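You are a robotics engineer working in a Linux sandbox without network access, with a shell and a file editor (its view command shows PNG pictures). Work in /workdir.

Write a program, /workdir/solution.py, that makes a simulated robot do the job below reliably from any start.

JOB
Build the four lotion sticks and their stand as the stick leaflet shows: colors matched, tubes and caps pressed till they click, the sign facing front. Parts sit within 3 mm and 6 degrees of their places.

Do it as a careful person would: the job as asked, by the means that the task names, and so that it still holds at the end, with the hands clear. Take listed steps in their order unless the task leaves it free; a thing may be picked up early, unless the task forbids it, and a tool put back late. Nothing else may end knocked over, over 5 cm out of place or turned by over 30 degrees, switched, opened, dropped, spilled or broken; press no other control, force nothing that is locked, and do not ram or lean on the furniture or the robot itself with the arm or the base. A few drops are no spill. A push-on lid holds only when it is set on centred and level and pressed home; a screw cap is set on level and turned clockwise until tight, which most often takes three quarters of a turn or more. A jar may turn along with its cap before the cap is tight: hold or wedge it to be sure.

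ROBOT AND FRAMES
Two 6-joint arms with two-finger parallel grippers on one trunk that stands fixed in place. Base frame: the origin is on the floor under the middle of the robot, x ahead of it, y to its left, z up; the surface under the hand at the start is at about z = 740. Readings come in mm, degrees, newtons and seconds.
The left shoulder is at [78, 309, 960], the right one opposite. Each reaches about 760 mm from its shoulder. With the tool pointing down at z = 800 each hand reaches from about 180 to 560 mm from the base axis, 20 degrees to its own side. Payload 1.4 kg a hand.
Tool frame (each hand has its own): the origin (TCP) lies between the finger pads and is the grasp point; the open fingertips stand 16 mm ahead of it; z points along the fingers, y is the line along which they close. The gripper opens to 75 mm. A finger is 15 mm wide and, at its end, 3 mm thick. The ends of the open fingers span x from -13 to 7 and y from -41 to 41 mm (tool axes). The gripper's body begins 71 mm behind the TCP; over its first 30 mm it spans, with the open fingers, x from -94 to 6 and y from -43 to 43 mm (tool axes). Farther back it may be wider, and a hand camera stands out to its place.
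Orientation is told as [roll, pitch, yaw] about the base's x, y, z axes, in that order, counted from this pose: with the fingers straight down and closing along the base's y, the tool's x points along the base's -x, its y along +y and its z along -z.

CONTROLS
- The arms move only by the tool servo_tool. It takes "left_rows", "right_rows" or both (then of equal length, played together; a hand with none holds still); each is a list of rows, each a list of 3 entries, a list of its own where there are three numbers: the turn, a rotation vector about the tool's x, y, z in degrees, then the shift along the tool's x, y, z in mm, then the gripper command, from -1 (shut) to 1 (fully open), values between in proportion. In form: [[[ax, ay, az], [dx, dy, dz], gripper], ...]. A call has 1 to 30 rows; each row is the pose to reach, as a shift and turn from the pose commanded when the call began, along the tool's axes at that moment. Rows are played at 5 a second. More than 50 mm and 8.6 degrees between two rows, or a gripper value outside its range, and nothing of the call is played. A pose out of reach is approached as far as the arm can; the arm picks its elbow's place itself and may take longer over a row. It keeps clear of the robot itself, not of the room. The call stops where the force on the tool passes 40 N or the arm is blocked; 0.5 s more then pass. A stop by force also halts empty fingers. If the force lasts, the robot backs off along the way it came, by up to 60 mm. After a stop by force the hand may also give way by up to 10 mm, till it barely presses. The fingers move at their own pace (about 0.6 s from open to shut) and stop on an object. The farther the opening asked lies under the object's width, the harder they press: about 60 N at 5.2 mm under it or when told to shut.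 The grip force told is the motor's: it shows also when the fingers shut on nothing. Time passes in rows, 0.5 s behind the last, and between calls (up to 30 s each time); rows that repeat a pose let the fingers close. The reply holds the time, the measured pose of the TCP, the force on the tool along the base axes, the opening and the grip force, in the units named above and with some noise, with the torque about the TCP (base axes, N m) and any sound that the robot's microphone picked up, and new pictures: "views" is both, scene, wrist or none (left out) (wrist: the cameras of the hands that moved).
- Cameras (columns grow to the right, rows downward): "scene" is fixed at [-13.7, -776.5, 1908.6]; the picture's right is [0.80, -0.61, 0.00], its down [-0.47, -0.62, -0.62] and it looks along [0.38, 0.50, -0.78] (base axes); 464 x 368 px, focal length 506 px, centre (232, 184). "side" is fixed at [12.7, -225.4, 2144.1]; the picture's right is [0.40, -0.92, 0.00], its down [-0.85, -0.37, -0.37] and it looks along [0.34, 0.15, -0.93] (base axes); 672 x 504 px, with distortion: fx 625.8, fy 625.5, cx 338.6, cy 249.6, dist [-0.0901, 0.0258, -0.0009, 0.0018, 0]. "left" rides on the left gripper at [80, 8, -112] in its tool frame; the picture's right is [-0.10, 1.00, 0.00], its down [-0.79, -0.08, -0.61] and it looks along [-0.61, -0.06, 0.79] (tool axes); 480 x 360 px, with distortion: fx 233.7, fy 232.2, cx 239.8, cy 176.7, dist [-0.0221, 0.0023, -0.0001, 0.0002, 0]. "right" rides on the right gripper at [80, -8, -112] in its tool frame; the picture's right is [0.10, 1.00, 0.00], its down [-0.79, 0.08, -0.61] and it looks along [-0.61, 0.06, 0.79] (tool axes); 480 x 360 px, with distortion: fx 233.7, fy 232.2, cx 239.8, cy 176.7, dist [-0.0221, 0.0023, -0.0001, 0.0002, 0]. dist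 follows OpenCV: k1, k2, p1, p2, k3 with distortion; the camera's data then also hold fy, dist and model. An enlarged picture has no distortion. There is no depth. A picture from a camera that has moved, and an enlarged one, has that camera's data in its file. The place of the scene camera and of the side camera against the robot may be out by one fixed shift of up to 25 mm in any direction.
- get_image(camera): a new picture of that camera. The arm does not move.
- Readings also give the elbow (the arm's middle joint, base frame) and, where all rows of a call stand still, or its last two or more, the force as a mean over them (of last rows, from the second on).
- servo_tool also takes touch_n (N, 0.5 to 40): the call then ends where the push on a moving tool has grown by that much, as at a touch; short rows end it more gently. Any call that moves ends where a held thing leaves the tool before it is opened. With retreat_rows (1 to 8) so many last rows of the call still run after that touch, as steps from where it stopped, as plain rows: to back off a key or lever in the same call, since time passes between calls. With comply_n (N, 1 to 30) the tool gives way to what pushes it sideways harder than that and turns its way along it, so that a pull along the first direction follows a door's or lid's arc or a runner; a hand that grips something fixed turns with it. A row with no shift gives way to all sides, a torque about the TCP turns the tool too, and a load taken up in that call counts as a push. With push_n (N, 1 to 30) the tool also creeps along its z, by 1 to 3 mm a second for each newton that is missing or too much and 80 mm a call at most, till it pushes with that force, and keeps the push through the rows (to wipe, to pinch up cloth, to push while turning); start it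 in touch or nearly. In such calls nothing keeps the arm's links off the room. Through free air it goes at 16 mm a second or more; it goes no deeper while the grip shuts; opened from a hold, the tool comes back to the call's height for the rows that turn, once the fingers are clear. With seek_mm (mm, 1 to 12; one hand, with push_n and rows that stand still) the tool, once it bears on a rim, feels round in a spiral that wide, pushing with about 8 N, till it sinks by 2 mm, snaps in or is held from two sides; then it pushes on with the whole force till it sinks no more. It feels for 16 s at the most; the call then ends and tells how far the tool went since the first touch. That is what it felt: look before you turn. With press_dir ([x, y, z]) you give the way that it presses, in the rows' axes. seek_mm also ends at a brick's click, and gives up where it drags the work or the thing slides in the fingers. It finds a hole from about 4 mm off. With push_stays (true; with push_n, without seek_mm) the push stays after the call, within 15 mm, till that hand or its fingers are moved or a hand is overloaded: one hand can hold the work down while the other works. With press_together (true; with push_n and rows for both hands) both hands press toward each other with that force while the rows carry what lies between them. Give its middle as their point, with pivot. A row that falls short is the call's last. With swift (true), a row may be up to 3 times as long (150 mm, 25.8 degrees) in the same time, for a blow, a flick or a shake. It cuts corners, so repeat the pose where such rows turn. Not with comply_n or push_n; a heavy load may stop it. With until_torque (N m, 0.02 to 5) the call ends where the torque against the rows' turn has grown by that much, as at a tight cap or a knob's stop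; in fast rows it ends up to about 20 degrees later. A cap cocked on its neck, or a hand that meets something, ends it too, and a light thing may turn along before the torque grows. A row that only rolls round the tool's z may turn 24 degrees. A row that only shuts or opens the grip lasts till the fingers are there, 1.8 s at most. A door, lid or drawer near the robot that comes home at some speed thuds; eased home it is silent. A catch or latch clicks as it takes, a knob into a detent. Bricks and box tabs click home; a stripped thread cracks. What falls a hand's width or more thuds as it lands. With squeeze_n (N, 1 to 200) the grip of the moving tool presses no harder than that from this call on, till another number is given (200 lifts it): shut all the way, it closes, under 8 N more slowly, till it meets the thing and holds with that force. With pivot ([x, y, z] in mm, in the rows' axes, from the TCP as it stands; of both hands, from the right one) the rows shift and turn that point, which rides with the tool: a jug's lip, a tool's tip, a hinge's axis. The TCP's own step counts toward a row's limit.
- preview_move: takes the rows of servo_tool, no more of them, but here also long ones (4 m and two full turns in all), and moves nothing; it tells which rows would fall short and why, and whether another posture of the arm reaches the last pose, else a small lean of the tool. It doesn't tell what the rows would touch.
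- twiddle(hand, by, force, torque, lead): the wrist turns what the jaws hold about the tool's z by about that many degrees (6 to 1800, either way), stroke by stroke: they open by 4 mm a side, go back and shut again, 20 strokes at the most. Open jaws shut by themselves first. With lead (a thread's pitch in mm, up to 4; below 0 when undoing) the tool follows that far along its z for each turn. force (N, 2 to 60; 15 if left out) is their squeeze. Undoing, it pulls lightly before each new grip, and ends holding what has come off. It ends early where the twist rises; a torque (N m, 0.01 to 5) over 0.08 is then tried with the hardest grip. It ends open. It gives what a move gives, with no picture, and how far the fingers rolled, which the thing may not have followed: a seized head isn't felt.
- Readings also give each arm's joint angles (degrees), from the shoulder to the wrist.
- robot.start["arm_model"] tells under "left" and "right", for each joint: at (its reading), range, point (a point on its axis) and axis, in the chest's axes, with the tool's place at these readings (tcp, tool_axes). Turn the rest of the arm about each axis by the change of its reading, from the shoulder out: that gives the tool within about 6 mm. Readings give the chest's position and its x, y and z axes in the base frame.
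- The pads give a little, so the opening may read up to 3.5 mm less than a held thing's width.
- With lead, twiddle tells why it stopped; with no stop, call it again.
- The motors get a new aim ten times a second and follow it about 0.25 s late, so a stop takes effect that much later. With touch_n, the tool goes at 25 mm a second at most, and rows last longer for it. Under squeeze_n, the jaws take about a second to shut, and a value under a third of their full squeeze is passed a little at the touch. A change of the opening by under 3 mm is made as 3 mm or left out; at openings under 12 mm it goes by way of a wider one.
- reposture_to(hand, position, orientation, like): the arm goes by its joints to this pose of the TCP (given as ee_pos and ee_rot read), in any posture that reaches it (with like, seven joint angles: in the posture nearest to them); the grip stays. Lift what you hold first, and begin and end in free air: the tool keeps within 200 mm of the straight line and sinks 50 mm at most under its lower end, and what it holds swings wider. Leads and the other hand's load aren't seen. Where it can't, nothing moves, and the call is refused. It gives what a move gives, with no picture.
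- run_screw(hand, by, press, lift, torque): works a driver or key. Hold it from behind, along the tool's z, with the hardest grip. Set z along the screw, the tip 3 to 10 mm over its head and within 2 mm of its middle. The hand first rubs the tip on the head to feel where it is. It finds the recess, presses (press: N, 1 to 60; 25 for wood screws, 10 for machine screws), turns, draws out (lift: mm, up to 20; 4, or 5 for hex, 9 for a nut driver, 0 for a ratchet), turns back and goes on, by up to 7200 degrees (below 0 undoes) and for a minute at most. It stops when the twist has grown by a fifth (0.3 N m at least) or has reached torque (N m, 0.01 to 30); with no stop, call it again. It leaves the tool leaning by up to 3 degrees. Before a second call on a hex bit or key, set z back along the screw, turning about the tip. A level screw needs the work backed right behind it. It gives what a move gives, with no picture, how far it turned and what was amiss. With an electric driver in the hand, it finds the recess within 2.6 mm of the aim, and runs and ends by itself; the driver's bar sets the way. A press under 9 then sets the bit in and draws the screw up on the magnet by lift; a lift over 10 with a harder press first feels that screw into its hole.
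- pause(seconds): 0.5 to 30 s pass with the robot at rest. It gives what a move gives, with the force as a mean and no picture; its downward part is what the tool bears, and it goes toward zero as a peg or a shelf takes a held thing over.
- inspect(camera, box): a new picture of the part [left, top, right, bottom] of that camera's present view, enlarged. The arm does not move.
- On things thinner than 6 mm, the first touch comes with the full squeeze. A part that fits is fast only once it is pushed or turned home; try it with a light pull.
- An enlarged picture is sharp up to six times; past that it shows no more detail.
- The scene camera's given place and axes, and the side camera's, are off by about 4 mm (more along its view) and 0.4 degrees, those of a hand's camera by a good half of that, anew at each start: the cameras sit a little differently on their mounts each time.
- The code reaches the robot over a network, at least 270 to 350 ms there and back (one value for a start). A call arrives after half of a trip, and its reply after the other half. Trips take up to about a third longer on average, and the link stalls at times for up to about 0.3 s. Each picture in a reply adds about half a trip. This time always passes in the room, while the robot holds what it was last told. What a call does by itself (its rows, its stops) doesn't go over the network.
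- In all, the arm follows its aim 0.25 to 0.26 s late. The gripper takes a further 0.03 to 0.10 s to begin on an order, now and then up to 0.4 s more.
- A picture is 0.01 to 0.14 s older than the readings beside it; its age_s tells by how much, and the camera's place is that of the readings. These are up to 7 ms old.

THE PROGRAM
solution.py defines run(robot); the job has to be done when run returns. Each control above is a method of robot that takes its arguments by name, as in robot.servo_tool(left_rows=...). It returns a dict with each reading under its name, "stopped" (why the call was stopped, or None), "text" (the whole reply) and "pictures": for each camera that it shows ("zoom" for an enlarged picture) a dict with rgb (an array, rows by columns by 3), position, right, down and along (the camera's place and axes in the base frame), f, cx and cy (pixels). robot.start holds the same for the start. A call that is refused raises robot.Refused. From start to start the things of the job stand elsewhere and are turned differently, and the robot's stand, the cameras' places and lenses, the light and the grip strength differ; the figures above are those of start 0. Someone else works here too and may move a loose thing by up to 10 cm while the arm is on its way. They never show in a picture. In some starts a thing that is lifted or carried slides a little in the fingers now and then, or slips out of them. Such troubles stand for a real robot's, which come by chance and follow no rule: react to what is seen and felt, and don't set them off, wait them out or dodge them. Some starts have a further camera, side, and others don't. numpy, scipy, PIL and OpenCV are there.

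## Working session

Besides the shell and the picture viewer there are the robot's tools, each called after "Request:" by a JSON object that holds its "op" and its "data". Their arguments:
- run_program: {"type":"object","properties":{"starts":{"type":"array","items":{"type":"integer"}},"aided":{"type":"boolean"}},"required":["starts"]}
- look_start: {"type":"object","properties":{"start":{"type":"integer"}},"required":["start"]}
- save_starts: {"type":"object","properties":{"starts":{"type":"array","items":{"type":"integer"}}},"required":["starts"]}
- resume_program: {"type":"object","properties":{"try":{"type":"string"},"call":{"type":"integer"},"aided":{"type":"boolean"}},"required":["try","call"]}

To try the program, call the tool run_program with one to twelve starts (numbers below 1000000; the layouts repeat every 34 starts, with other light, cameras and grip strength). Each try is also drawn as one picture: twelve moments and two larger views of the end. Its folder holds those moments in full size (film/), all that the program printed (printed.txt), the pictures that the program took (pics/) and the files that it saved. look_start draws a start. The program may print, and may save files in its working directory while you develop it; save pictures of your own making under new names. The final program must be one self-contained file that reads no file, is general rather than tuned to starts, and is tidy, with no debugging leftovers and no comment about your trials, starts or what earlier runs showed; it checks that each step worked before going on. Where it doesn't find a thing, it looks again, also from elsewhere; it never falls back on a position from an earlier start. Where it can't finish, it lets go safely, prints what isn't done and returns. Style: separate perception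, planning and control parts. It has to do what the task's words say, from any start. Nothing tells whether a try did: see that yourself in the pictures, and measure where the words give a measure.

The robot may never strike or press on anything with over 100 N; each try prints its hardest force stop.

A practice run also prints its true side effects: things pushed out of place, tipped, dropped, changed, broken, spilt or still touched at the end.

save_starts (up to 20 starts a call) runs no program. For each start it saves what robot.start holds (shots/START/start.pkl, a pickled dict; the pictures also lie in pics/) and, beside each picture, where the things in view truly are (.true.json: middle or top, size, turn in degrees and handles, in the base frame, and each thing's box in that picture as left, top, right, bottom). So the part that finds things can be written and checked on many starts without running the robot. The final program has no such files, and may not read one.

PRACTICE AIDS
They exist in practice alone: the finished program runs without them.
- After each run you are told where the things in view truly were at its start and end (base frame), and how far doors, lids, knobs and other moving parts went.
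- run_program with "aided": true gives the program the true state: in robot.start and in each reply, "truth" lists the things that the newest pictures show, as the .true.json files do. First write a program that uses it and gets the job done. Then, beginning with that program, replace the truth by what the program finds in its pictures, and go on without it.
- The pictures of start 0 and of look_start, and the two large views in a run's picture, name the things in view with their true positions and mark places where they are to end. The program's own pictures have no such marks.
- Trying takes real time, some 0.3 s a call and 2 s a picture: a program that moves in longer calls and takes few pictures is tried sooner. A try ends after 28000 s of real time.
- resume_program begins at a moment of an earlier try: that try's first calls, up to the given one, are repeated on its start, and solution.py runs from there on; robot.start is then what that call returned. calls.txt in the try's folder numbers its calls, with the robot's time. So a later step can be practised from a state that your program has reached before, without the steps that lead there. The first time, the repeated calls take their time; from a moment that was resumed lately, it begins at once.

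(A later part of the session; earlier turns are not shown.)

Request:
{"op": "run_program", "data": {"starts": [4], "aided": true}}

```text
start 4: the program ran to its end; ended at 8 s after 11 calls; force stops 0; side effects: none; picture: runs/002_start4/film.png
truly, at the start (base frame, mm): counter stand middle [484.0, 15.0, 755.0], turned -56.0 degrees; purple twist dial middle [467.0, 299.0, 772.0], turned -91.0 degrees; purple balm refill middle [547.0, -434.0, 774.0], turned -89.0 degrees; green twist dial middle [470.0, 431.0, 772.0], turned -91.0 degrees; green balm refill middle [544.0, -302.0, 774.0], turned -89.0 degrees; orange twist dial middle [465.0, 233.0, 772.0], turned -91.0 degrees; orange balm refill middle [546.0, -368.0, 774.0], turned -89.0 degrees; blue twist dial middle [468.0, 365.0, 772.0], turned -91.0 degrees; blue balm refill middle [542.0, -236.0, 774.0], turned -89.0 degrees; slotted post middle [639.0, 377.0, 820.0], turned -91.0 degrees; slotted post middle [636.0, 277.0, 820.0], turned -91.0 degrees; wooden sign middle [640.0, -333.0, 775.0], turned -89.0 degrees; purple tube middle [543.0, 363.0, 771.0], turned -91.0 degrees; purple cap middle [467.0, -238.0, 760.0], turned -89.0 degrees; green tube middle [540.0, 231.0, 771.0], turned -91.0 degrees; green cap middle [471.0, -370.0, 760.0], turned -89.0 degrees
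truly, at the end (base frame, mm): counter stand middle [484.0, 15.0, 755.0], turned -56.0 degrees; purple twist dial middle [467.0, 299.0, 772.0], turned -91.0 degrees; purple balm refill middle [547.0, -434.0, 774.0], turned -89.0 degrees; green twist dial middle [470.0, 431.0, 772.0], turned -91.0 degrees; green balm refill middle [544.0, -302.0, 774.0], turned -89.0 degrees; orange twist dial middle [465.0, 233.0, 772.0], turned -91.0 degrees; orange balm refill middle [546.0, -368.0, 774.0], turned -89.0 degrees; blue twist dial middle [468.0, 365.0, 772.0], turned -91.0 degrees; blue balm refill middle [542.0, -236.0, 774.0], turned -89.0 degrees; slotted post middle [639.0, 377.0, 820.0], turned -91.0 degrees; slotted post middle [636.0, 277.0, 820.0], turned -91.0 degrees; wooden sign middle [640.0, -333.0, 775.0], turned -89.0 degrees; purple tube middle [543.0, 363.0, 771.0], turned -91.0 degrees; purple cap middle [467.0, -238.0, 760.0], turned -89.0 degrees; green tube middle [540.0, 231.0, 771.0], turned -91.0 degrees; green cap middle [471.0, -370.0, 760.0], turned -89.0 degrees
2]), 'right': array([-0.3175, -0.9482,  0.    ]), 'down': array([-0.9061,  0.3034, -0.2948]), 'along': array([ 0.2795, -0.0936, -0.9556]), 'f': 2950.3, 'cx': 445.9, 'cy': 1226.1, 'age_s': 0.114}
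leaf_b (506, 672, 3) {'position': array([ 214. ,   44.8, 1848.2]), 'right': array([-0.3175, -0.9482,  0.    ]), 'down': array([-0.9061,  0.3034, -0.2948]), 'along': array([ 0.2795, -0.0936, -0.9556]), 'f': 2902.1, 'cx': -104.6, 'cy': 1387.4, 'age_s': 0.058}
leaf_c (506, 672, 3) {'position': array([ 214. ,   44.8, 1848.2]), 'right': array([-0.3175, -0.9482,  0.    ]), 'down': array([-0.9061,  0.3034, -0.2948]), 'along': array([ 0.2795, -0.0936, -0.9556]), 'f': 3003.1, 'cx': 387.5, 'cy': 914.0, 'age_s': 0.108}
leaf_d (506, 672, 3) {'position': array([ 214. ,   44.8, 1848.2]), 'right': array([-0.3175, -0.9482,  0.    ]), 'down': array([-0.9061,  0.3034, -0.2948]), 'along': array([ 0.2795, -0.0936, -0.9556]), 'f': 2970.6, 'cx': -111.7, 'cy': 1026.1, 'age_s': 0.082}
trayL (506, 672, 3) {'position': array([ 214. ,   44.8, 1848.2]), 'right': array([-0.3175, -0.9482,  0.    ]), 'down': array([-0.9061,  0.3034, -0.2948]), 'along': array([ 0.2795, -0.0936, -0.9556]), 'f': 1627.0, 'cx': 882.9, 'cy': 111.9, 'age_s': 0.075}
trayR (506, 672, 3) {'position': array([ 214. ,   44.8, 1848.2]), 'right': array([-0.3175, -0.9482,  0.    ]), 'down': array([-0.9061,  0.3034, -0.2948]), 'along': array([ 0.2795, -0.0936, -0.9556]), 'f': 1761.9, 'cx': -42.9, 'cy': 416.9, 'age_s': 0.116}
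stand (506, 672, 3) {'position': array([ 214. ,   44.8, 1848.2]), 'right': array([-0.3175, -0.9482,  0.    ]), 'down': array([-0.9061,  0.3034, -0.2948]), 'along': array([ 0.2795, -0.0936, -0.9556]), 'f': 1981.8, 'cx': 437.8, 'cy': 153.6, 'age_s': 0.083}
posts (506, 672, 3) {'position': array([ 214. ,   44.8, 1848.2]), 'right': array([-0.3175, -0.9482,  0.    ]), 'down': array([-0.9061,  0.3034, -0.2948]), 'along': array([ 0.2795, -0.0936, -0.9556]), 'f': 3141.4, 'cx': 1528.1, 'cy': 155.3, 'age_s': 0.113}
dials (506, 672, 3) {'position': array([ 214. ,   44.8, 1848.2]), 'right': array([-0.3175, -0.9482,  0.    ]), 'down': array([-0.9061,  0.3034, -0.2948]), 'along': array([ 0.2795, -0.0936, -0.9556]), 'f': 3567.6, 'cx': 1782.5, 'cy': -284.6, 'age_s': 0.087}
sign (506, 672, 3) {'position': array([ 214. ,   44.8, 1848.2]), 'right': array([-0.3175, -0.9482,  0.    ]), 'down': array([-0.9061,  0.3034, -0.2948]), 'along': array([ 0.2795, -0.0936, -0.9556]), 'f': 3402.5, 'cx': -308.4, 'cy': 818.4, 'age_s': 0.117}
```

```bash
cd /workdir; ls -R runs | head -80; cat runs/002_start4/printed.txt | cut -c1-1500 | head -40
```

```text
runs:
002_start4

runs/002_start4:
calls.txt
dials.png
film
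film.png
leaf.png
leaf_a.png
leaf_b.png
leaf_c.png
leaf_d.png
pics
posts.png
printed.txt
sign.png
solution.py
stand.png
trayL.png
trayR.png

runs/002_start4/film:
00_0s.png
01_0s.png
02_0s.png
03_5s.png
04_5s.png
05_5s.png
06_5s.png
07_5s.png
08_5s.png
09_8s.png
10_8s.png
11_8s.png

runs/002_start4/pics:
000_left.json
000_left.png
000_right.json
000_right.png
000_scene.json
000_scene.png
000_side.json
000_side.png
001_zoom.json
001_zoom.png
002_zoom.json
002_zoom.png
003_zoom.json
003_zoom.png
004_zoom.json
004_zoom.png
005_zoom.json
005_zoom.png
006_zoom.json
006_zoom.png
007_zoom.json
007_zoom.png
008_zoom.json
008_zoom.png
010_zoom.json
010_zoom.png
011_zoom.json
011_zoom.png
012_zoom.json
012_zoom.png
leaf (506, 672, 3) {'position': array([ 214. ,   44.8, 1848.2]), 'right': array([-0.3175, -0.9482,  0.    ]), 'down': array([-0.9061,  0.3034, -0.2948]), 'along': array([ 0.2795, -0.0936, -0.9556]), 'f': 1394.1, 'cx': 262.9, 'cy': 695.1, 'age_s': 0.07}
2.72 times; it has an f, cx and cy of its own
[{'name': 'counter stand', 'centre': [484.0, 15.0, 755.0], 'size': [260.0, 110.0, 31.0], 'yaw': -56.0, 'tilt': 0, 'foot_top_z': [740.0, 771.0]}, {'name': 'purple twist dial', 'centre': [467.0, 299.0, 772.0], 'size': [30.0, 30.0, 55.0], 'yaw': -91.0, 'tilt': 0, 'foot_top_z': [745.0, 800.0]}, {'name': 'purple balm refill', 'centre': [547.0, -434.0, 774.0], 'size': [23.0, 23.0, 58.0], 'yaw': -89.0, 'tilt': 0, 'foot_top_z': [745.0, 803.0]}, {'name': 'green twist dial', 'centre': [470.0, 431.0, 772.0], 'size': [30.0, 30.0, 55.0], 'yaw': -91.0, 'tilt': 0, 'foot_top_z': [745.0, 800.0]}, {'name': 'green balm refill', 'centre': [544.0, -302.0, 774.0], 'size': [23.0, 23.0, 58.0], 'yaw': -89.0, 'tilt': 0, 'foot_top_z': [745.0, 803.0]}, {'name': 'orange twist dial', 'centre': [465.0, 233.0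, 772.0], 'size': [30.0, 30.0, 55.0], 'yaw': -91.0, 'tilt': 0, 'foot_top_z': [745.0, 800.0]}, {'name': 'orange balm refill', 'centre': [546.0, -368.0, 774.0], 'size': [23.0, 23.0, 58.0], 'yaw': -89.0, 'tilt': 0, 'foot_top_z': [745.0, 803.0]}, {'name': 'blue twist dial', 'centre': [468.0, 365.0, 772.0], 'size': [30.0, 30.0, 55.0], 'yaw': -91.0, 'tilt': 0, 'foot_top_z': [745.0, 800.0]}, {'name': 'blue balm refill', 'centre': [542.0, -236.0, 774.0], 'size': [23.0, 23.0, 58.0], 'yaw': -89.0, 'tilt': 0, 'foot_top_z': [745.0, 803.0]}, {'name': 'slotted post', 'centre': [639.0, 377.0, 820.0], 'size': [16.0, 16.0, 150.0], 'yaw': -91.0, 'tilt': 0, 'foot_top_z': [745.0, 895.0]}, {'name': 'slotted post', 'centre':
leaf_a (506, 672, 3) {'position': array([ 214. ,   44.8, 1848.2]), 'right': array([-0.3175, -0.9482,  0.    ]), 'down': array([-0.9061,  0.3034, -0.2948]), 'along': array([ 0.2795, -0.0936, -0.9556]), 'f': 2950.3, 'cx': 445.9, 'cy': 1226.1, 'age_s': 0.114}
leaf_b (506, 672, 3) {'position': array([ 214. ,   44.8, 1848.2]), 'right': array([-0.3175, -0.9482,  0.    ]), 'down': array([-0.9061,  0.3034, -0.2948]), 'along': array([ 0.2795, -0.0936, -0.9556]), 'f': 2902.1, 'cx': -104.6, 'cy': 1387.4, 'age_s': 0.058}
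leaf_c (506, 672, 3) {'position': array([ 214. ,   44.8, 1848.2]), 'right': array([-0.3175, -0.9482,  0.    ]), 'down': array([-0.9061,  0.3034, -0.2948]), 'along': array([ 0.2795, -0.0936, -0.9556]), 'f': 3003.1, 'cx': 387.5, 'cy': 914.0, 'age_s': 0.108}
leaf_d (506, 672, 3) {'position': array([ 214. ,   44.8, 1848.2]), 'right': array([-0.3175, -0.9482,  0.    ]), 'down': array([-0.9061,  0.3034, -0.2948]), 'along': array([ 0.2795, -0.0936, -0.9556]), 'f': 2970.6, 'cx': -111.7, 'cy': 1026.1, 'age_s': 0.082}
trayL (506, 672, 3) {'position': array([ 214. ,   44.8, 1848.2]), 'right': array([-0.3175, -0.9482,  0.    ]), 'down': array([-0.9061,  0.3034, -0.2948]), 'along': array([ 0.2795, -0.0936, -0.9556]), 'f': 1627.0, 'cx': 882.9, 'cy': 111.9, 'age_s': 0.075}
trayR (506, 672, 3) {'position': array([ 214. ,   44.8, 1848.2]), 'right': array([-0.3175, -0.9482,  0.    ]), 'down': array([-0.9061,  0.3034, -0.2948]), 'along': array([ 0.2795, -0.0936, -0.9556]), 'f': 1761.9, 'cx': -42.9, 'cy': 416.9, 'age_s': 0.116}
stand (506, 672, 3) {'position': array([ 214. ,   44.8, 1848.2]), 'right': array([-0.3175, -0.9482,  0.    ]), 'down': array([-0.9061,  0.3034, -0.2948]), 'along': array([ 0.2795, -0.0936, -0.9556]), 'f': 1981.8, 'cx': 437.8, 'cy': 153.6, 'age_s': 0.083}
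posts (506, 672, 3) {'position': array([ 214. ,   44.8, 1848.2]), 'right': array([-0.3175, -0.9482,  0.    ]), 'down': array([-0.9061,  0.3034, -0.2948]), 'along': array([ 0.2795, -0.0936, -0.9556]), 'f': 3141.4, 'cx': 1528.1, 'cy': 155.3, 'age_s': 0.113}
dials (506, 672, 3) {'position': array([ 214. ,   44.8, 1848.2]), 'right': array([-0.3175, -0.9482,  0.    ]), 'down': array([-0.9061,  0.3034, -0.2948]), 'along': array([ 0.2795, -0.0936, -0.9556]), 'f': 3567.6, 'cx': 1782.5, 'cy': -284.6, 'age_s': 0.087}
sign (506, 672, 3) {'position': array([ 214. ,   44.8, 1848.2]), 'right': array([-0.3175, -0.9482,  0.    ]), 'down': array([-0.9061,  0.3034, -0.2948]), 'along': array([ 0.2795, -0.0936, -0.9556]), 'f': 3402.5, 'cx': -308.4, 'cy': 818.4, 'age_s': 0.117}
```

```bash
cd /workdir; mkdir -p tools; cat > tools/mont.py <<'E'
import sys
from PIL import Image, ImageDraw
def mont(files,out,cols=3,scale=1.0,label=True):
    ims=[Image.open(f).convert('RGB') for f in files]
    w=int(max(i.width for i in ims)*scale);h=int(max(i.height for i in ims)*scale)
    rows=(len(ims)+cols-1)//cols
    W=Image.new('RGB',(w*cols,h*rows))
    for k,i in enumerate(ims):
        i=i.resize((int(i.width*scale),int(i.height*scale)),Image.LANCZOS)
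        if label: ImageDraw.Draw(i).text((3,3),files[k].split('/')[-1],fill=(255,255,0))
        W.paste(i,((k%cols)*w,(k//cols)*h))
    W.save(out)
if __name__=='__main__':
    mont(sys.argv[4:],sys.argv[1],int(sys.argv[2]),float(sys.argv[3]))
E
cd runs/002_start4; python3 ../../tools/mont.py /tmp/a.png 2 1.4 leaf_a.png leaf_b.png leaf_c.png leaf_d.png;  python3 ../../tools/mont.py /tmp/b.png 3 1 trayL.png trayR.png stand.png posts.png dials.png sign.png
```

```text
(no output)
```

View /tmp/a.png

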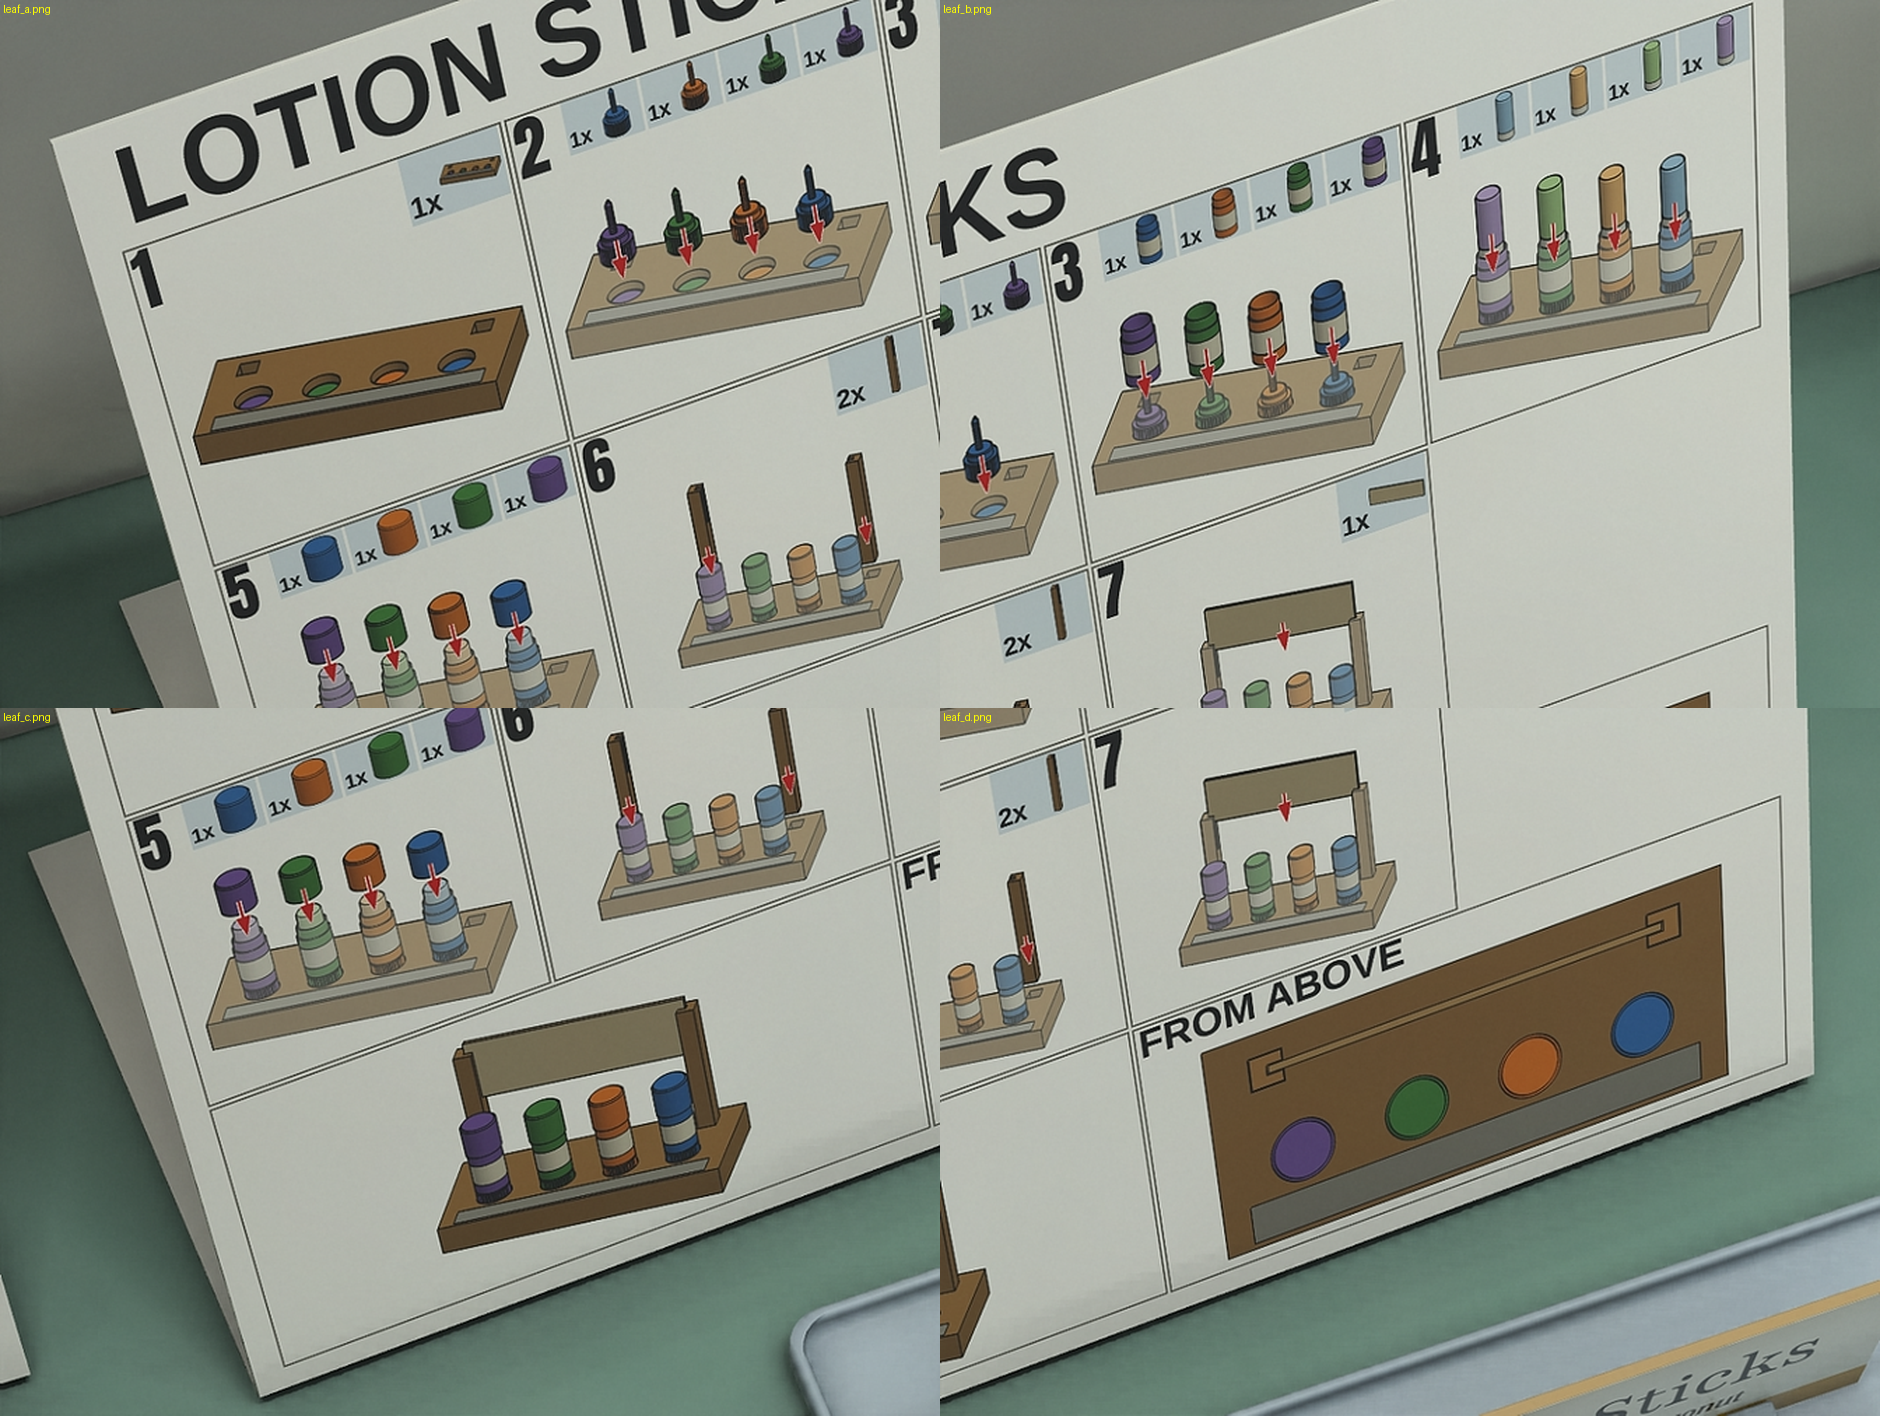

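View /tmp/b.png

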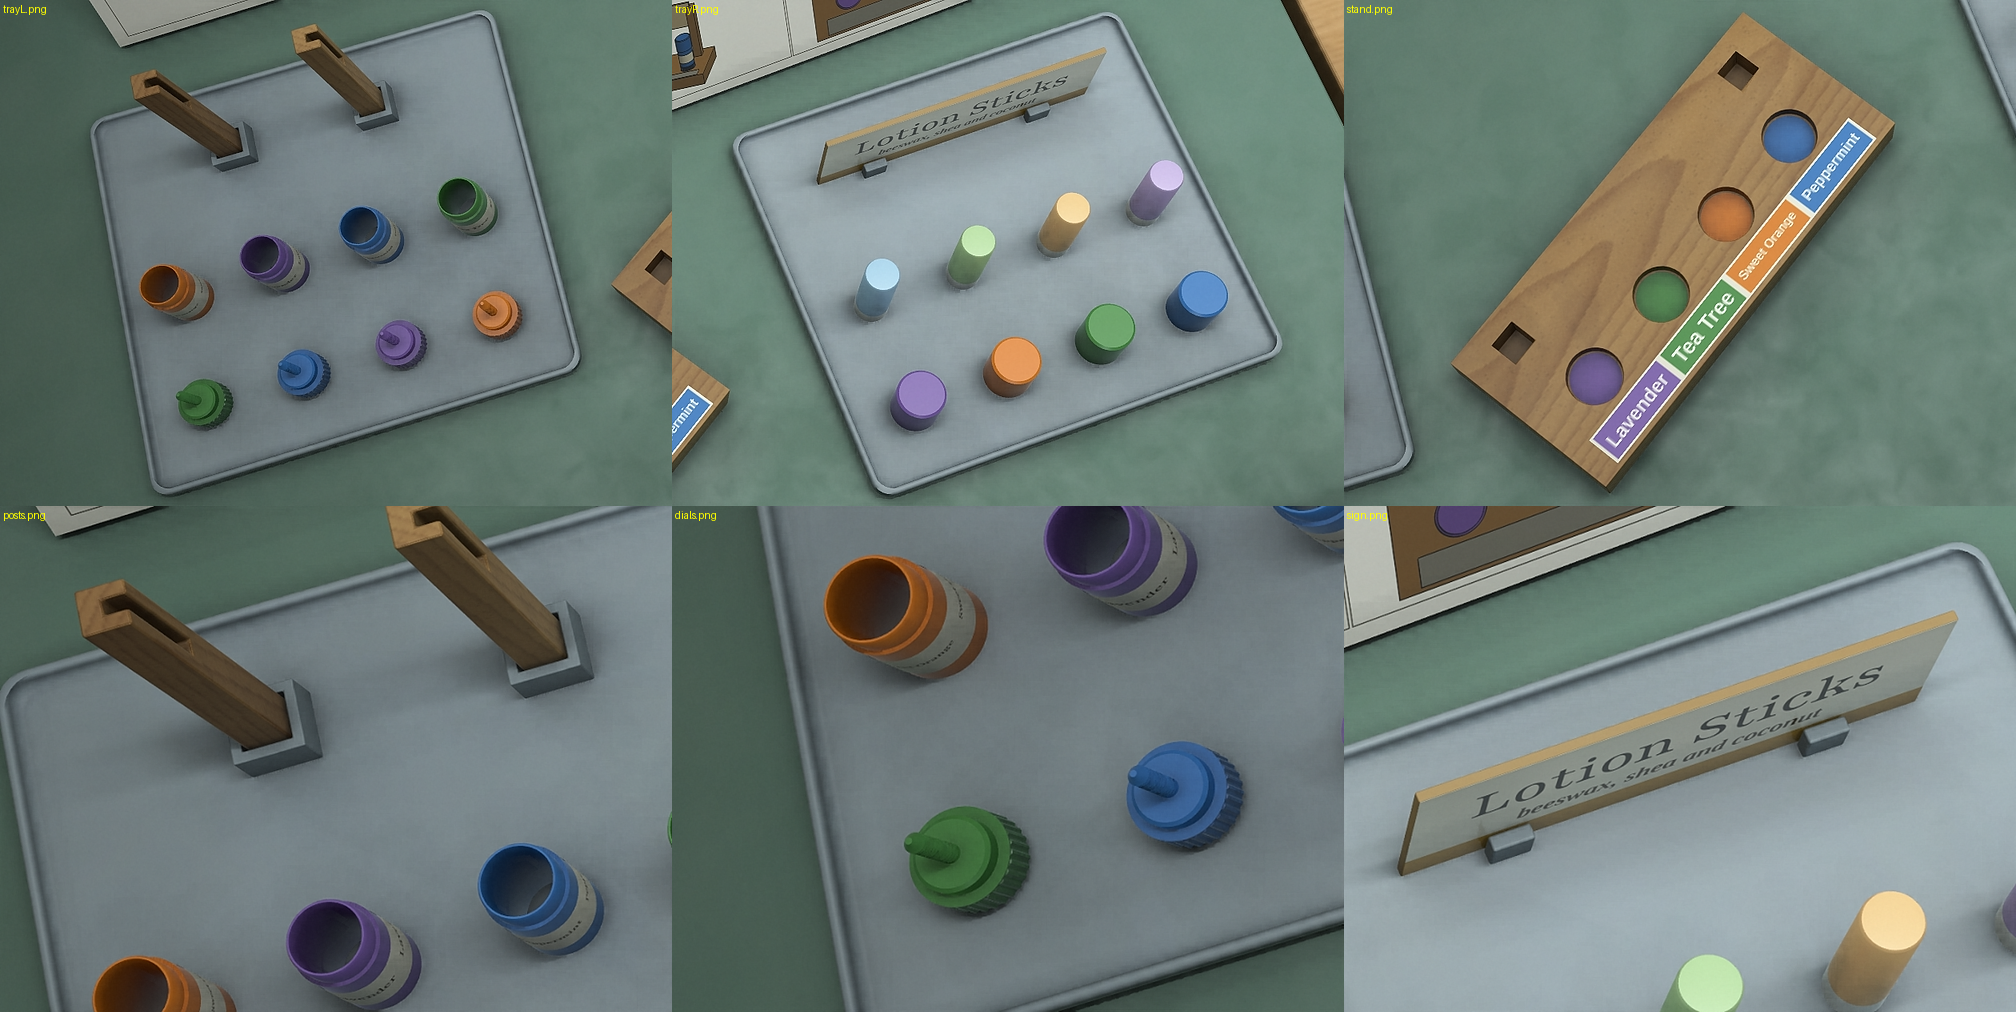

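View /workdir/runs/002_start4/film.png

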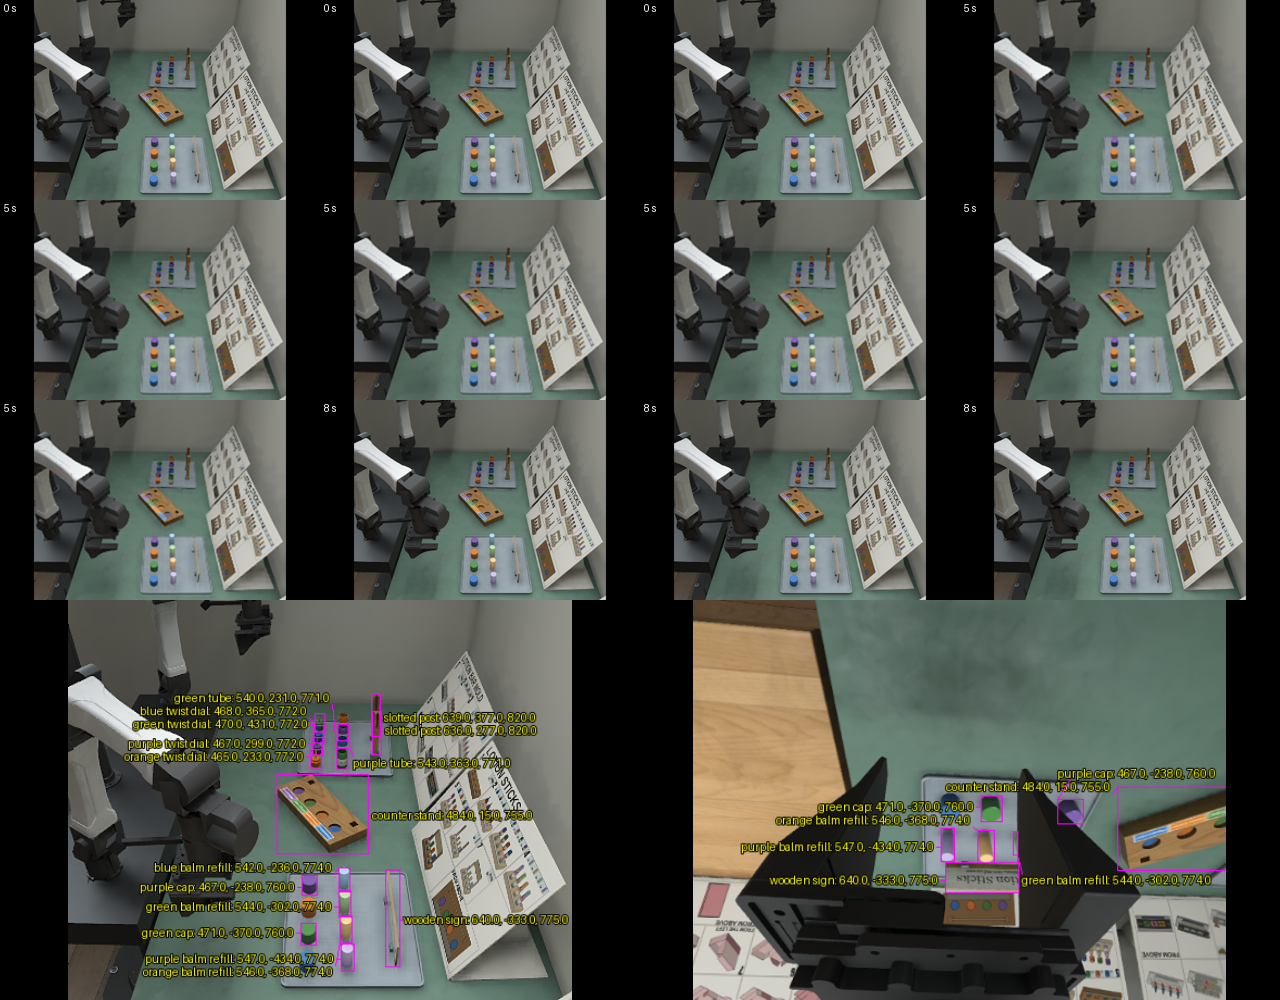

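```bash
cd /workdir; python3 - <<'E'
from PIL import Image,ImageDraw
W=Image.new('RGB',(464*5,368*4))
for i in range(20):
    im=Image.open(f'shots/{i}/pics/000_scene.png').convert('RGB');ImageDraw.Draw(im).text((3,3),str(i),fill=(255,255,0))
    W.paste(im,((i%5)*464,(i//5)*368))
W.save('/tmp/m.png')
import pickle
for i in range(20):
    d=pickle.load(open(f'shots/{i}/start.pkl','rb'))
    P=d['pictures']
    print(i,list(P),d['left_ee_pos'],d['right_ee_pos'],d['chest position'],P['scene']['position'],P['scene']['f'],P['scene']['rgb'].shape, P['left']['f'],P['left']['rgb'].shape,P['left'].get('dist'), P['side']['position'] if 'side' in P else None)
E
```

```text
0 ['scene', 'right', 'left', 'side'] [277.8, 438.8, 964.2] [356.0, -242.8, 966.4] [0.0, -0.1, 959.8] [ -13.7 -776.5 1908.6] 505.5 (368, 464, 3) 233.7 (360, 480, 3) [-0.0221  0.0023 -0.0001  0.0002  0.    ] [  12.7 -225.4 2144.1]
1 ['scene', 'right', 'left', 'side'] [282.7, 434.0, 986.5] [237.1, -491.5, 966.8] [-0.0, -0.0, 960.0] [ 271.1 -795.5 1458.8] 401.6 (368, 464, 3) 233.7 (360, 480, 3) [-0.0221  0.0023 -0.0001  0.0002  0.    ] [ 164.2   61.1 1813.7]
2 ['scene', 'right', 'left', 'side'] [243.2, 486.1, 965.7] [275.2, -437.9, 964.1] [-0.0, 0.0, 960.1] [ 545.4 -726.9 1512.5] 364.3 (368, 464, 3) 233.7 (360, 480, 3) [-0.0221  0.0023 -0.0001  0.0002  0.    ] [   69.2 -1255.9  1972.9]
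3 ['scene', 'right', 'left', 'side'] [250.1, 472.5, 1000.4] [268.4, -449.2, 991.5] [0.1, -0.1, 959.9] [  96.8  426.6 1680.8] 321.9 (368, 464, 3) 233.7 (360, 480, 3) [-0.0221  0.0023 -0.0001  0.0002  0.    ] [ 172.2 -346.3 2134.6]
4 ['scene', 'right', 'left', 'side'] [245.0, 479.0, 997.1] [276.3, -445.5, 965.6] [0.1, 0.0, 959.9] [  526.8 -1061.7  1665. ] 505.5 (368, 464, 3) 233.7 (360, 480, 3) [-0.0221  0.0023 -0.0001  0.0002  0.    ] [ 214.    44.8 1848.2]
5 ['scene', 'right', 'left', 'side'] [259.3, 463.3, 964.5] [260.9, -458.4, 1020.3] [0.1, -0.0, 959.9] [ 122.2  409.1 1696.1] 402.6 (368, 464, 3) 233.7 (360, 480, 3) [-0.0221  0.0023 -0.0001  0.0002  0.    ] [ 214.6 -171.6 1822.1]
6 ['scene', 'right', 'left', 'side'] [305.3, 135.1, 967.2] [349.4, -184.8, 967.3] [0.1, -0.1, 960.1] [ 569.7 -839.4 1429. ] 352.2 (368, 464, 3) 233.7 (360, 480, 3) [-0.0221  0.0023 -0.0001  0.0002  0.    ] [ 295.9 -356.1 1775.8]
7 ['scene', 'right', 'left', 'side'] [272.5, 31.3, 967.2] [338.2, -247.9, 967.2] [-0.1, -0.0, 960.0] [ -17.7 -726.9 1396.8] 469.1 (368, 464, 3) 233.7 (360, 480, 3) [-0.0221  0.0023 -0.0001  0.0002  0.    ] [ 763.2 -190.9 1768.9]
8 ['scene', 'right', 'left', 'side'] [279.8, 436.3, 965.1] [239.2, -484.5, 991.9] [0.1, -0.0, 959.9] [  72.6 -885.  1861.7] 505.5 (368, 464, 3) 233.7 (360, 480, 3) [-0.0221  0.0023 -0.0001  0.0002  0.    ] [ 183.4 -184.4 1834.8]
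9 ['scene', 'right', 'left', 'side'] [239.8, 486.0, 1016.1] [279.8, -437.8, 965.1] [-0.1, 0.0, 960.2] [ 329.5 -512.3 1699. ] 376.2 (368, 464, 3) 233.7 (360, 480, 3) [-0.0221  0.0023 -0.0001  0.0002  0.    ] [ 582.1   15.8 1872.5]
10 ['scene', 'right', 'left', 'side'] [308.8, 127.8, 966.4] [350.3, -182.3, 966.4] [-0.2, 0.1, 960.1] [ 646.9 -789.9 1482.2] 354.6 (368, 464, 3) 233.7 (360, 480, 3) [-0.0221  0.0023 -0.0001  0.0002  0.    ] [ 277.4 -357.7 1785.3]
11 ['scene', 'right', 'left', 'side'] [305.7, 138.1, 966.0] [298.5, -149.6, 1007.2] [0.0, 0.1, 960.1] [ 326.7 -812.5 1483.4] 364.7 (368, 464, 3) 233.7 (360, 480, 3) [-0.0221  0.0023 -0.0001  0.0002  0.    ] [ 288.8  -81.6 1839.8]
12 ['scene', 'right', 'left', 'side'] [275.3, 443.0, 964.7] [301.4, -143.2, 1015.2] [-0.1, 0.1, 959.8] [ 295.8 -743.  1586.9] 346.9 (368, 464, 3) 233.7 (360, 480, 3) [-0.0221  0.0023 -0.0001  0.0002  0.    ] [  52.7  -76.3 2173.1]
13 ['scene', 'right', 'left', 'side'] [248.6, 476.0, 964.6] [272.0, -447.6, 965.3] [0.1, -0.0, 960.0] [ 309.1 -509.8 1698.6] 366.0 (368, 464, 3) 233.7 (360, 480, 3) [-0.0221  0.0023 -0.0001  0.0002  0.    ] [ 224.3  147.1 1825.3]
14 ['scene', 'right', 'left', 'side'] [268.7, 46.0, 966.6] [350.1, -248.9, 966.2] [-0.0, -0.0, 960.1] [ 733.2 -710.4 1637.2] 329.5 (368, 464, 3) 233.7 (360, 480, 3) [-0.0221  0.0023 -0.0001  0.0002  0.    ] [ 237.6 -168.3 1839. ]
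15 ['scene', 'right', 'left', 'side'] [308.1, 128.3, 995.6] [283.6, -176.7, 1003.5] [-0.0, 0.0, 959.9] [  448.2 -1078.   1757.6] 484.7 (368, 464, 3) 233.7 (360, 480, 3) [-0.0221  0.0023 -0.0001  0.0002  0.    ] [ 284.7 -980.5 1168.5]
16 ['scene', 'right', 'left', 'side'] [261.6, 459.0, 965.4] [261.7, -464.6, 993.8] [-0.2, 0.1, 960.0] [  -48.4 -1178.9  2084.7] 505.5 (368, 464, 3) 233.7 (360, 480, 3) [-0.0221  0.0023 -0.0001  0.0002  0.    ] [ 224.   141.6 1839.7]
17 ['scene', 'right', 'left', 'side'] [269.2, 47.9, 967.2] [330.5, -215.7, 990.6] [-0.0, -0.1, 960.0] [ 321.5 -892.8 1402.4] 421.1 (368, 464, 3) 233.7 (360, 480, 3) [-0.0221  0.0023 -0.0001  0.0002  0.    ] [ 269.4 -378.1 1771.1]
18 ['scene', 'right', 'left', 'side'] [246.1, 483.9, 967.6] [321.4, -94.4, 967.3] [-0.2, 0.0, 959.9] [ 374.9 -773.  1426.6] 370.6 (368, 464, 3) 233.7 (360, 480, 3) [-0.0221  0.0023 -0.0001  0.0002  0.    ] [  84.  -123.7 2162.5]
19 ['scene', 'right', 'left', 'side'] [265.9, 61.3, 966.4] [284.7, -174.3, 1004.7] [-0.0, -0.0, 960.0] [ 715.3 -708.9 1615.3] 332.4 (368, 464, 3) 233.7 (360, 480, 3) [-0.0221  0.0023 -0.0001  0.0002  0.    ] [ 171.1 -544.8 2093.4]
```

View /tmp/m.png

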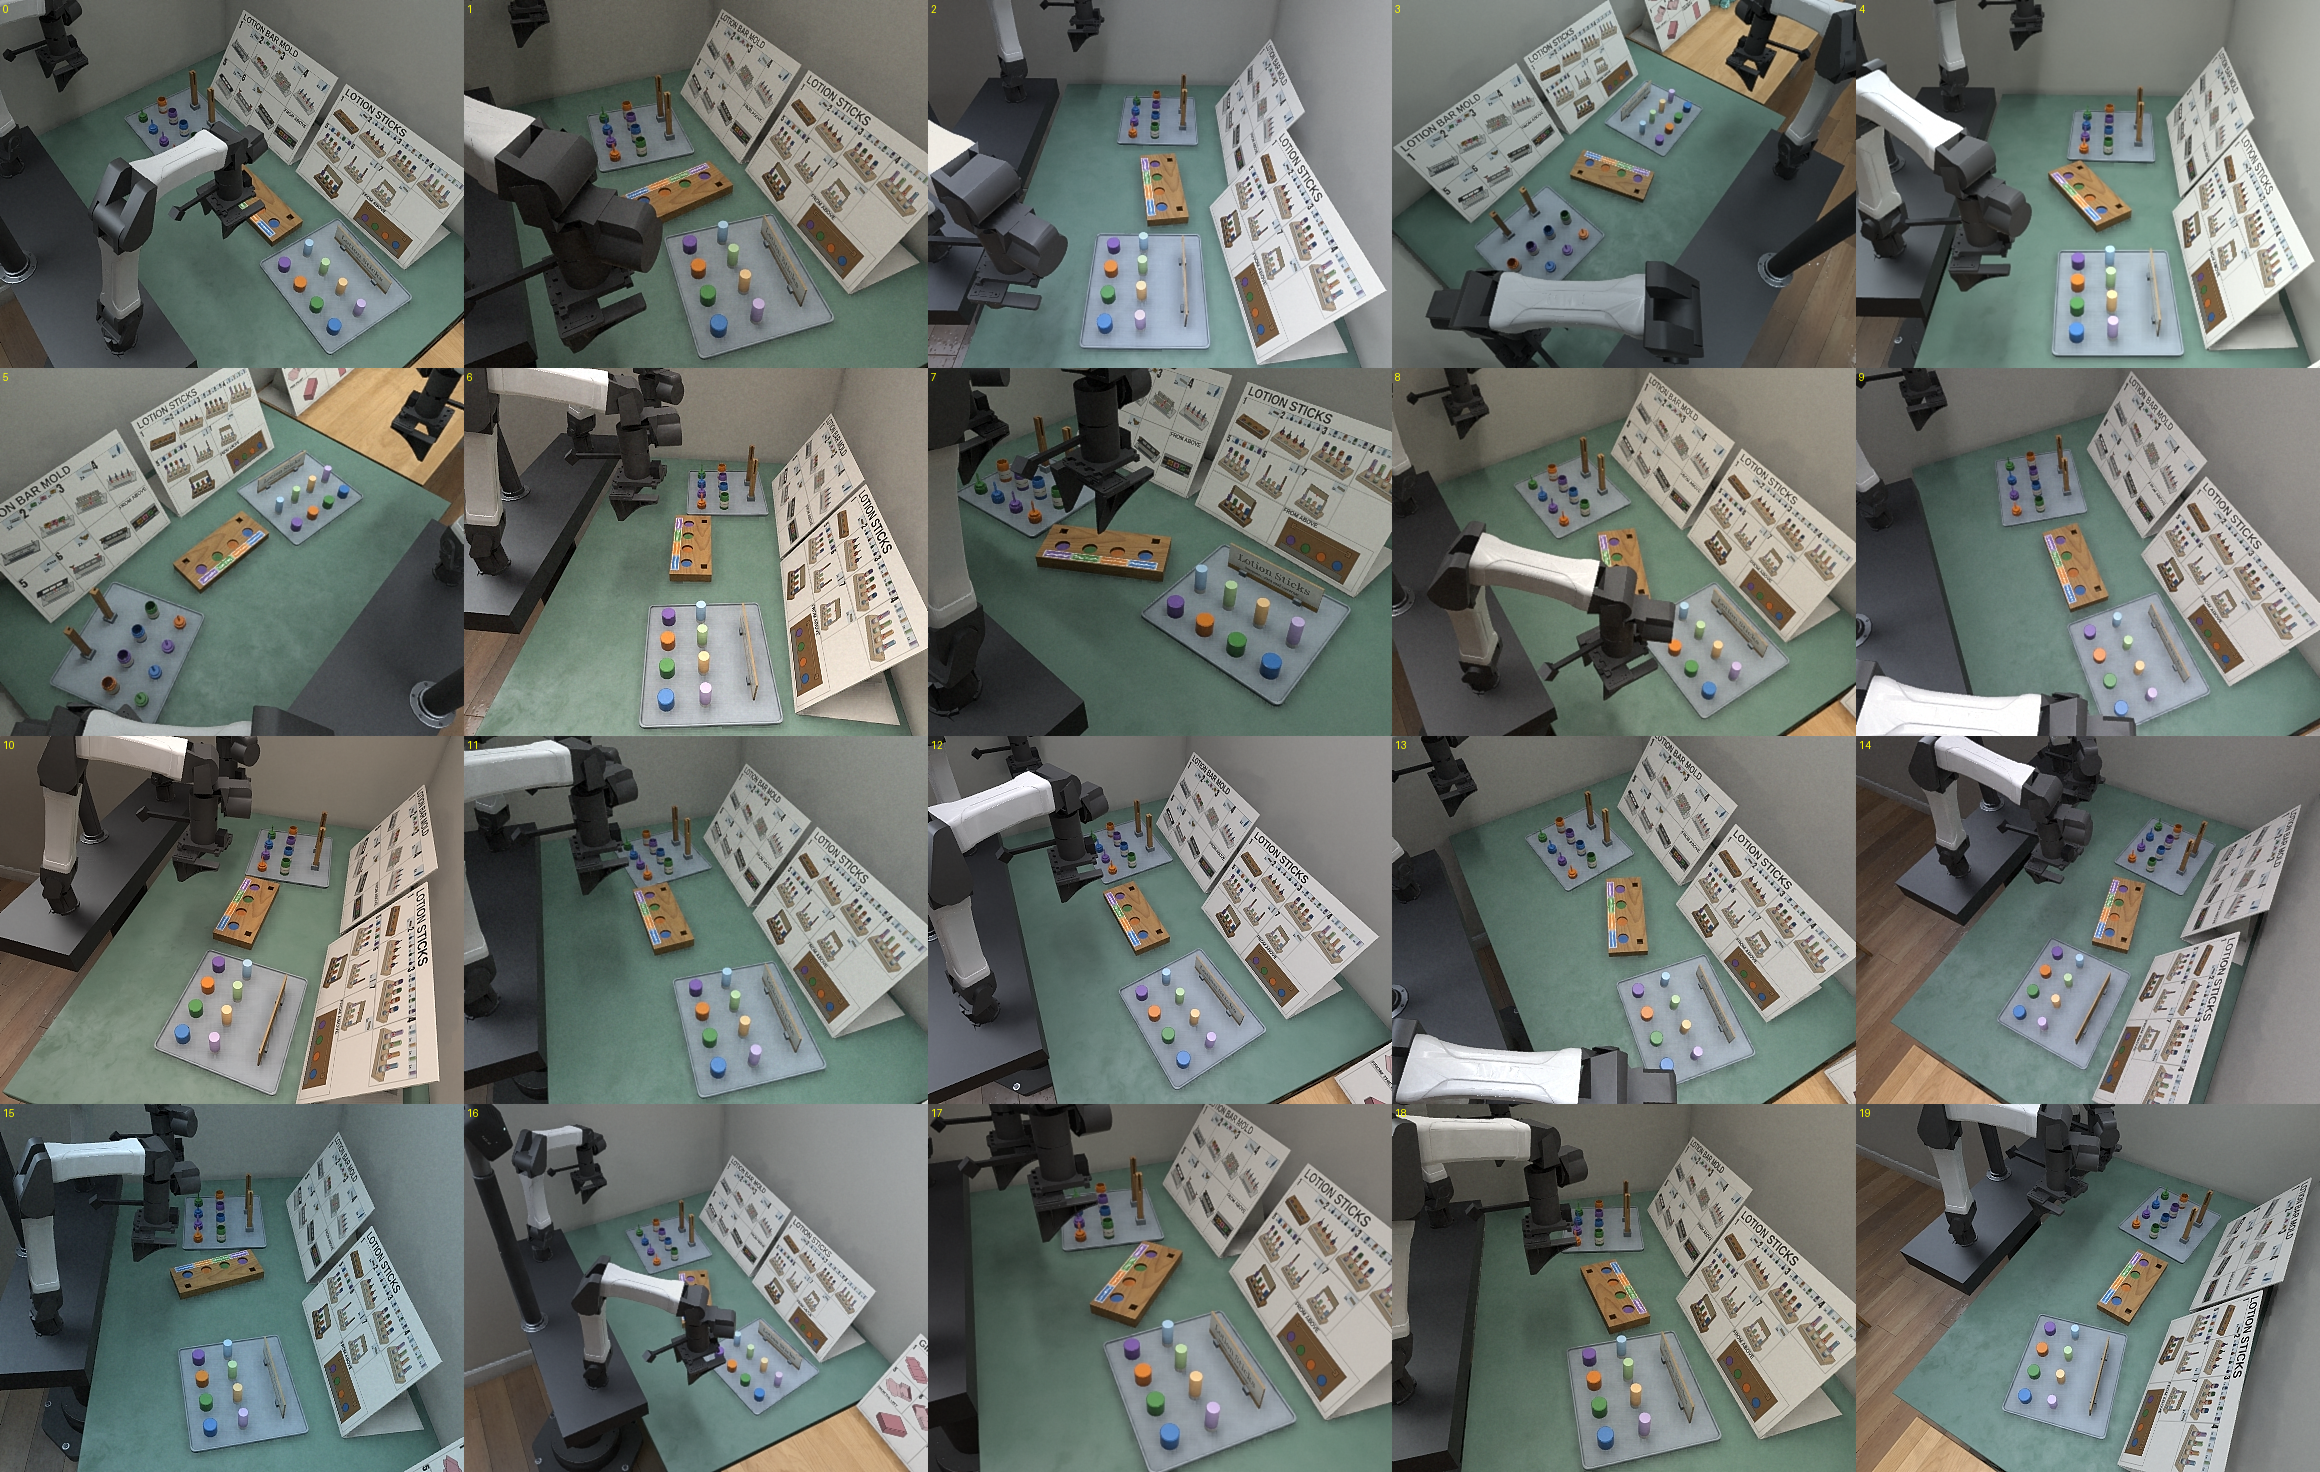

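```bash
cd /workdir; python3 -m pip list 2>/dev/null | head -50; which gcc g++ cc; python3 - <<'E'
import cv2,numpy as np
print(cv2.__version__)
im=cv2.imread('runs/002_start4/stand.png')
# corners of top face (approx), refine by line fits
c=np.array([[108,364],[400,12],[550,121],[267,485]],float)
g=cv2.GaussianBlur(im.astype(np.float32),(0,0),0.8)
from scipy.ndimage import map_coordinates
def edge(a,b,w=4):
    t=(b-a)/np.linalg.norm(b-a);n=np.array([-t[1],t[0]])
    P=[]
    for s in np.linspace(.05,.95,60):
        p=a+(b-a)*s;o=np.arange(-w,w+.01,.1)
        q=p+o[:,None]*n
        v=np.stack([map_coordinates(g[...,k],[q[:,1],q[:,0]],order=1) for k in range(3)],1)
        d=np.linalg.norm(v[10:]-v[:-10],axis=1)
        P.append(q[5+d.argmax()])
    P=np.array(P,np.float32)
    vx,vy,x,y=cv2.fitLine(P,cv2.DIST_HUBER,0,.01,.01).ravel()
    return np.cross([x,y,1],[x+vx,y+vy,1])
L=[edge(c[i],c[(i+1)%4],3) for i in range(4)]
C=[np.cross(L[i-1],L[i]) for i in range(4)];C=np.array([p[:2]/p[2] for p in C]);print(C)
S=6
D=np.array([[-130,55],[130,55],[130,-55],[-130,-55]],float)
Dp=np.stack([(D[:,0]+140)*S,(65-D[:,1])*S],1)
H=cv2.getPerspectiveTransform(C.astype(np.float32),Dp.astype(np.float32))
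o=cv2.warpPerspective(im,H,(280*S,130*S),flags=cv2.INTER_CUBIC)
for x in range(-130,131,10):
    cv2.line(o,((x+140)*S,0),((x+140)*S,12),(0,255,255),1);cv2.putText(o,str(x),((x+140)*S-12,26),0,.4,(0,255,255))
for y in range(-60,61,10):
    cv2.line(o,(0,(65-y)*S),(12,(65-y)*S),(0,255,255),1);cv2.putText(o,str(y),(14,(65-y)*S+4),0,.4,(0,255,255))
cv2.imwrite('/tmp/a.png',o)
E
```

```text
4.12.0
[[105.62262956 363.33667537]
 [398.53816322  11.62851028]
 [550.71892588 122.4264573 ]
 [262.35665528 485.27323847]]which: no gcc in (/usr/local/sbin:/usr/local/bin:/usr/sbin:/usr/bin:/sbin:/bin)
which: no g++ in (/usr/local/sbin:/usr/local/bin:/usr/sbin:/usr/bin:/sbin:/bin)
which: no cc in (/usr/local/sbin:/usr/local/bin:/usr/sbin:/usr/bin:/sbin:/bin)
```

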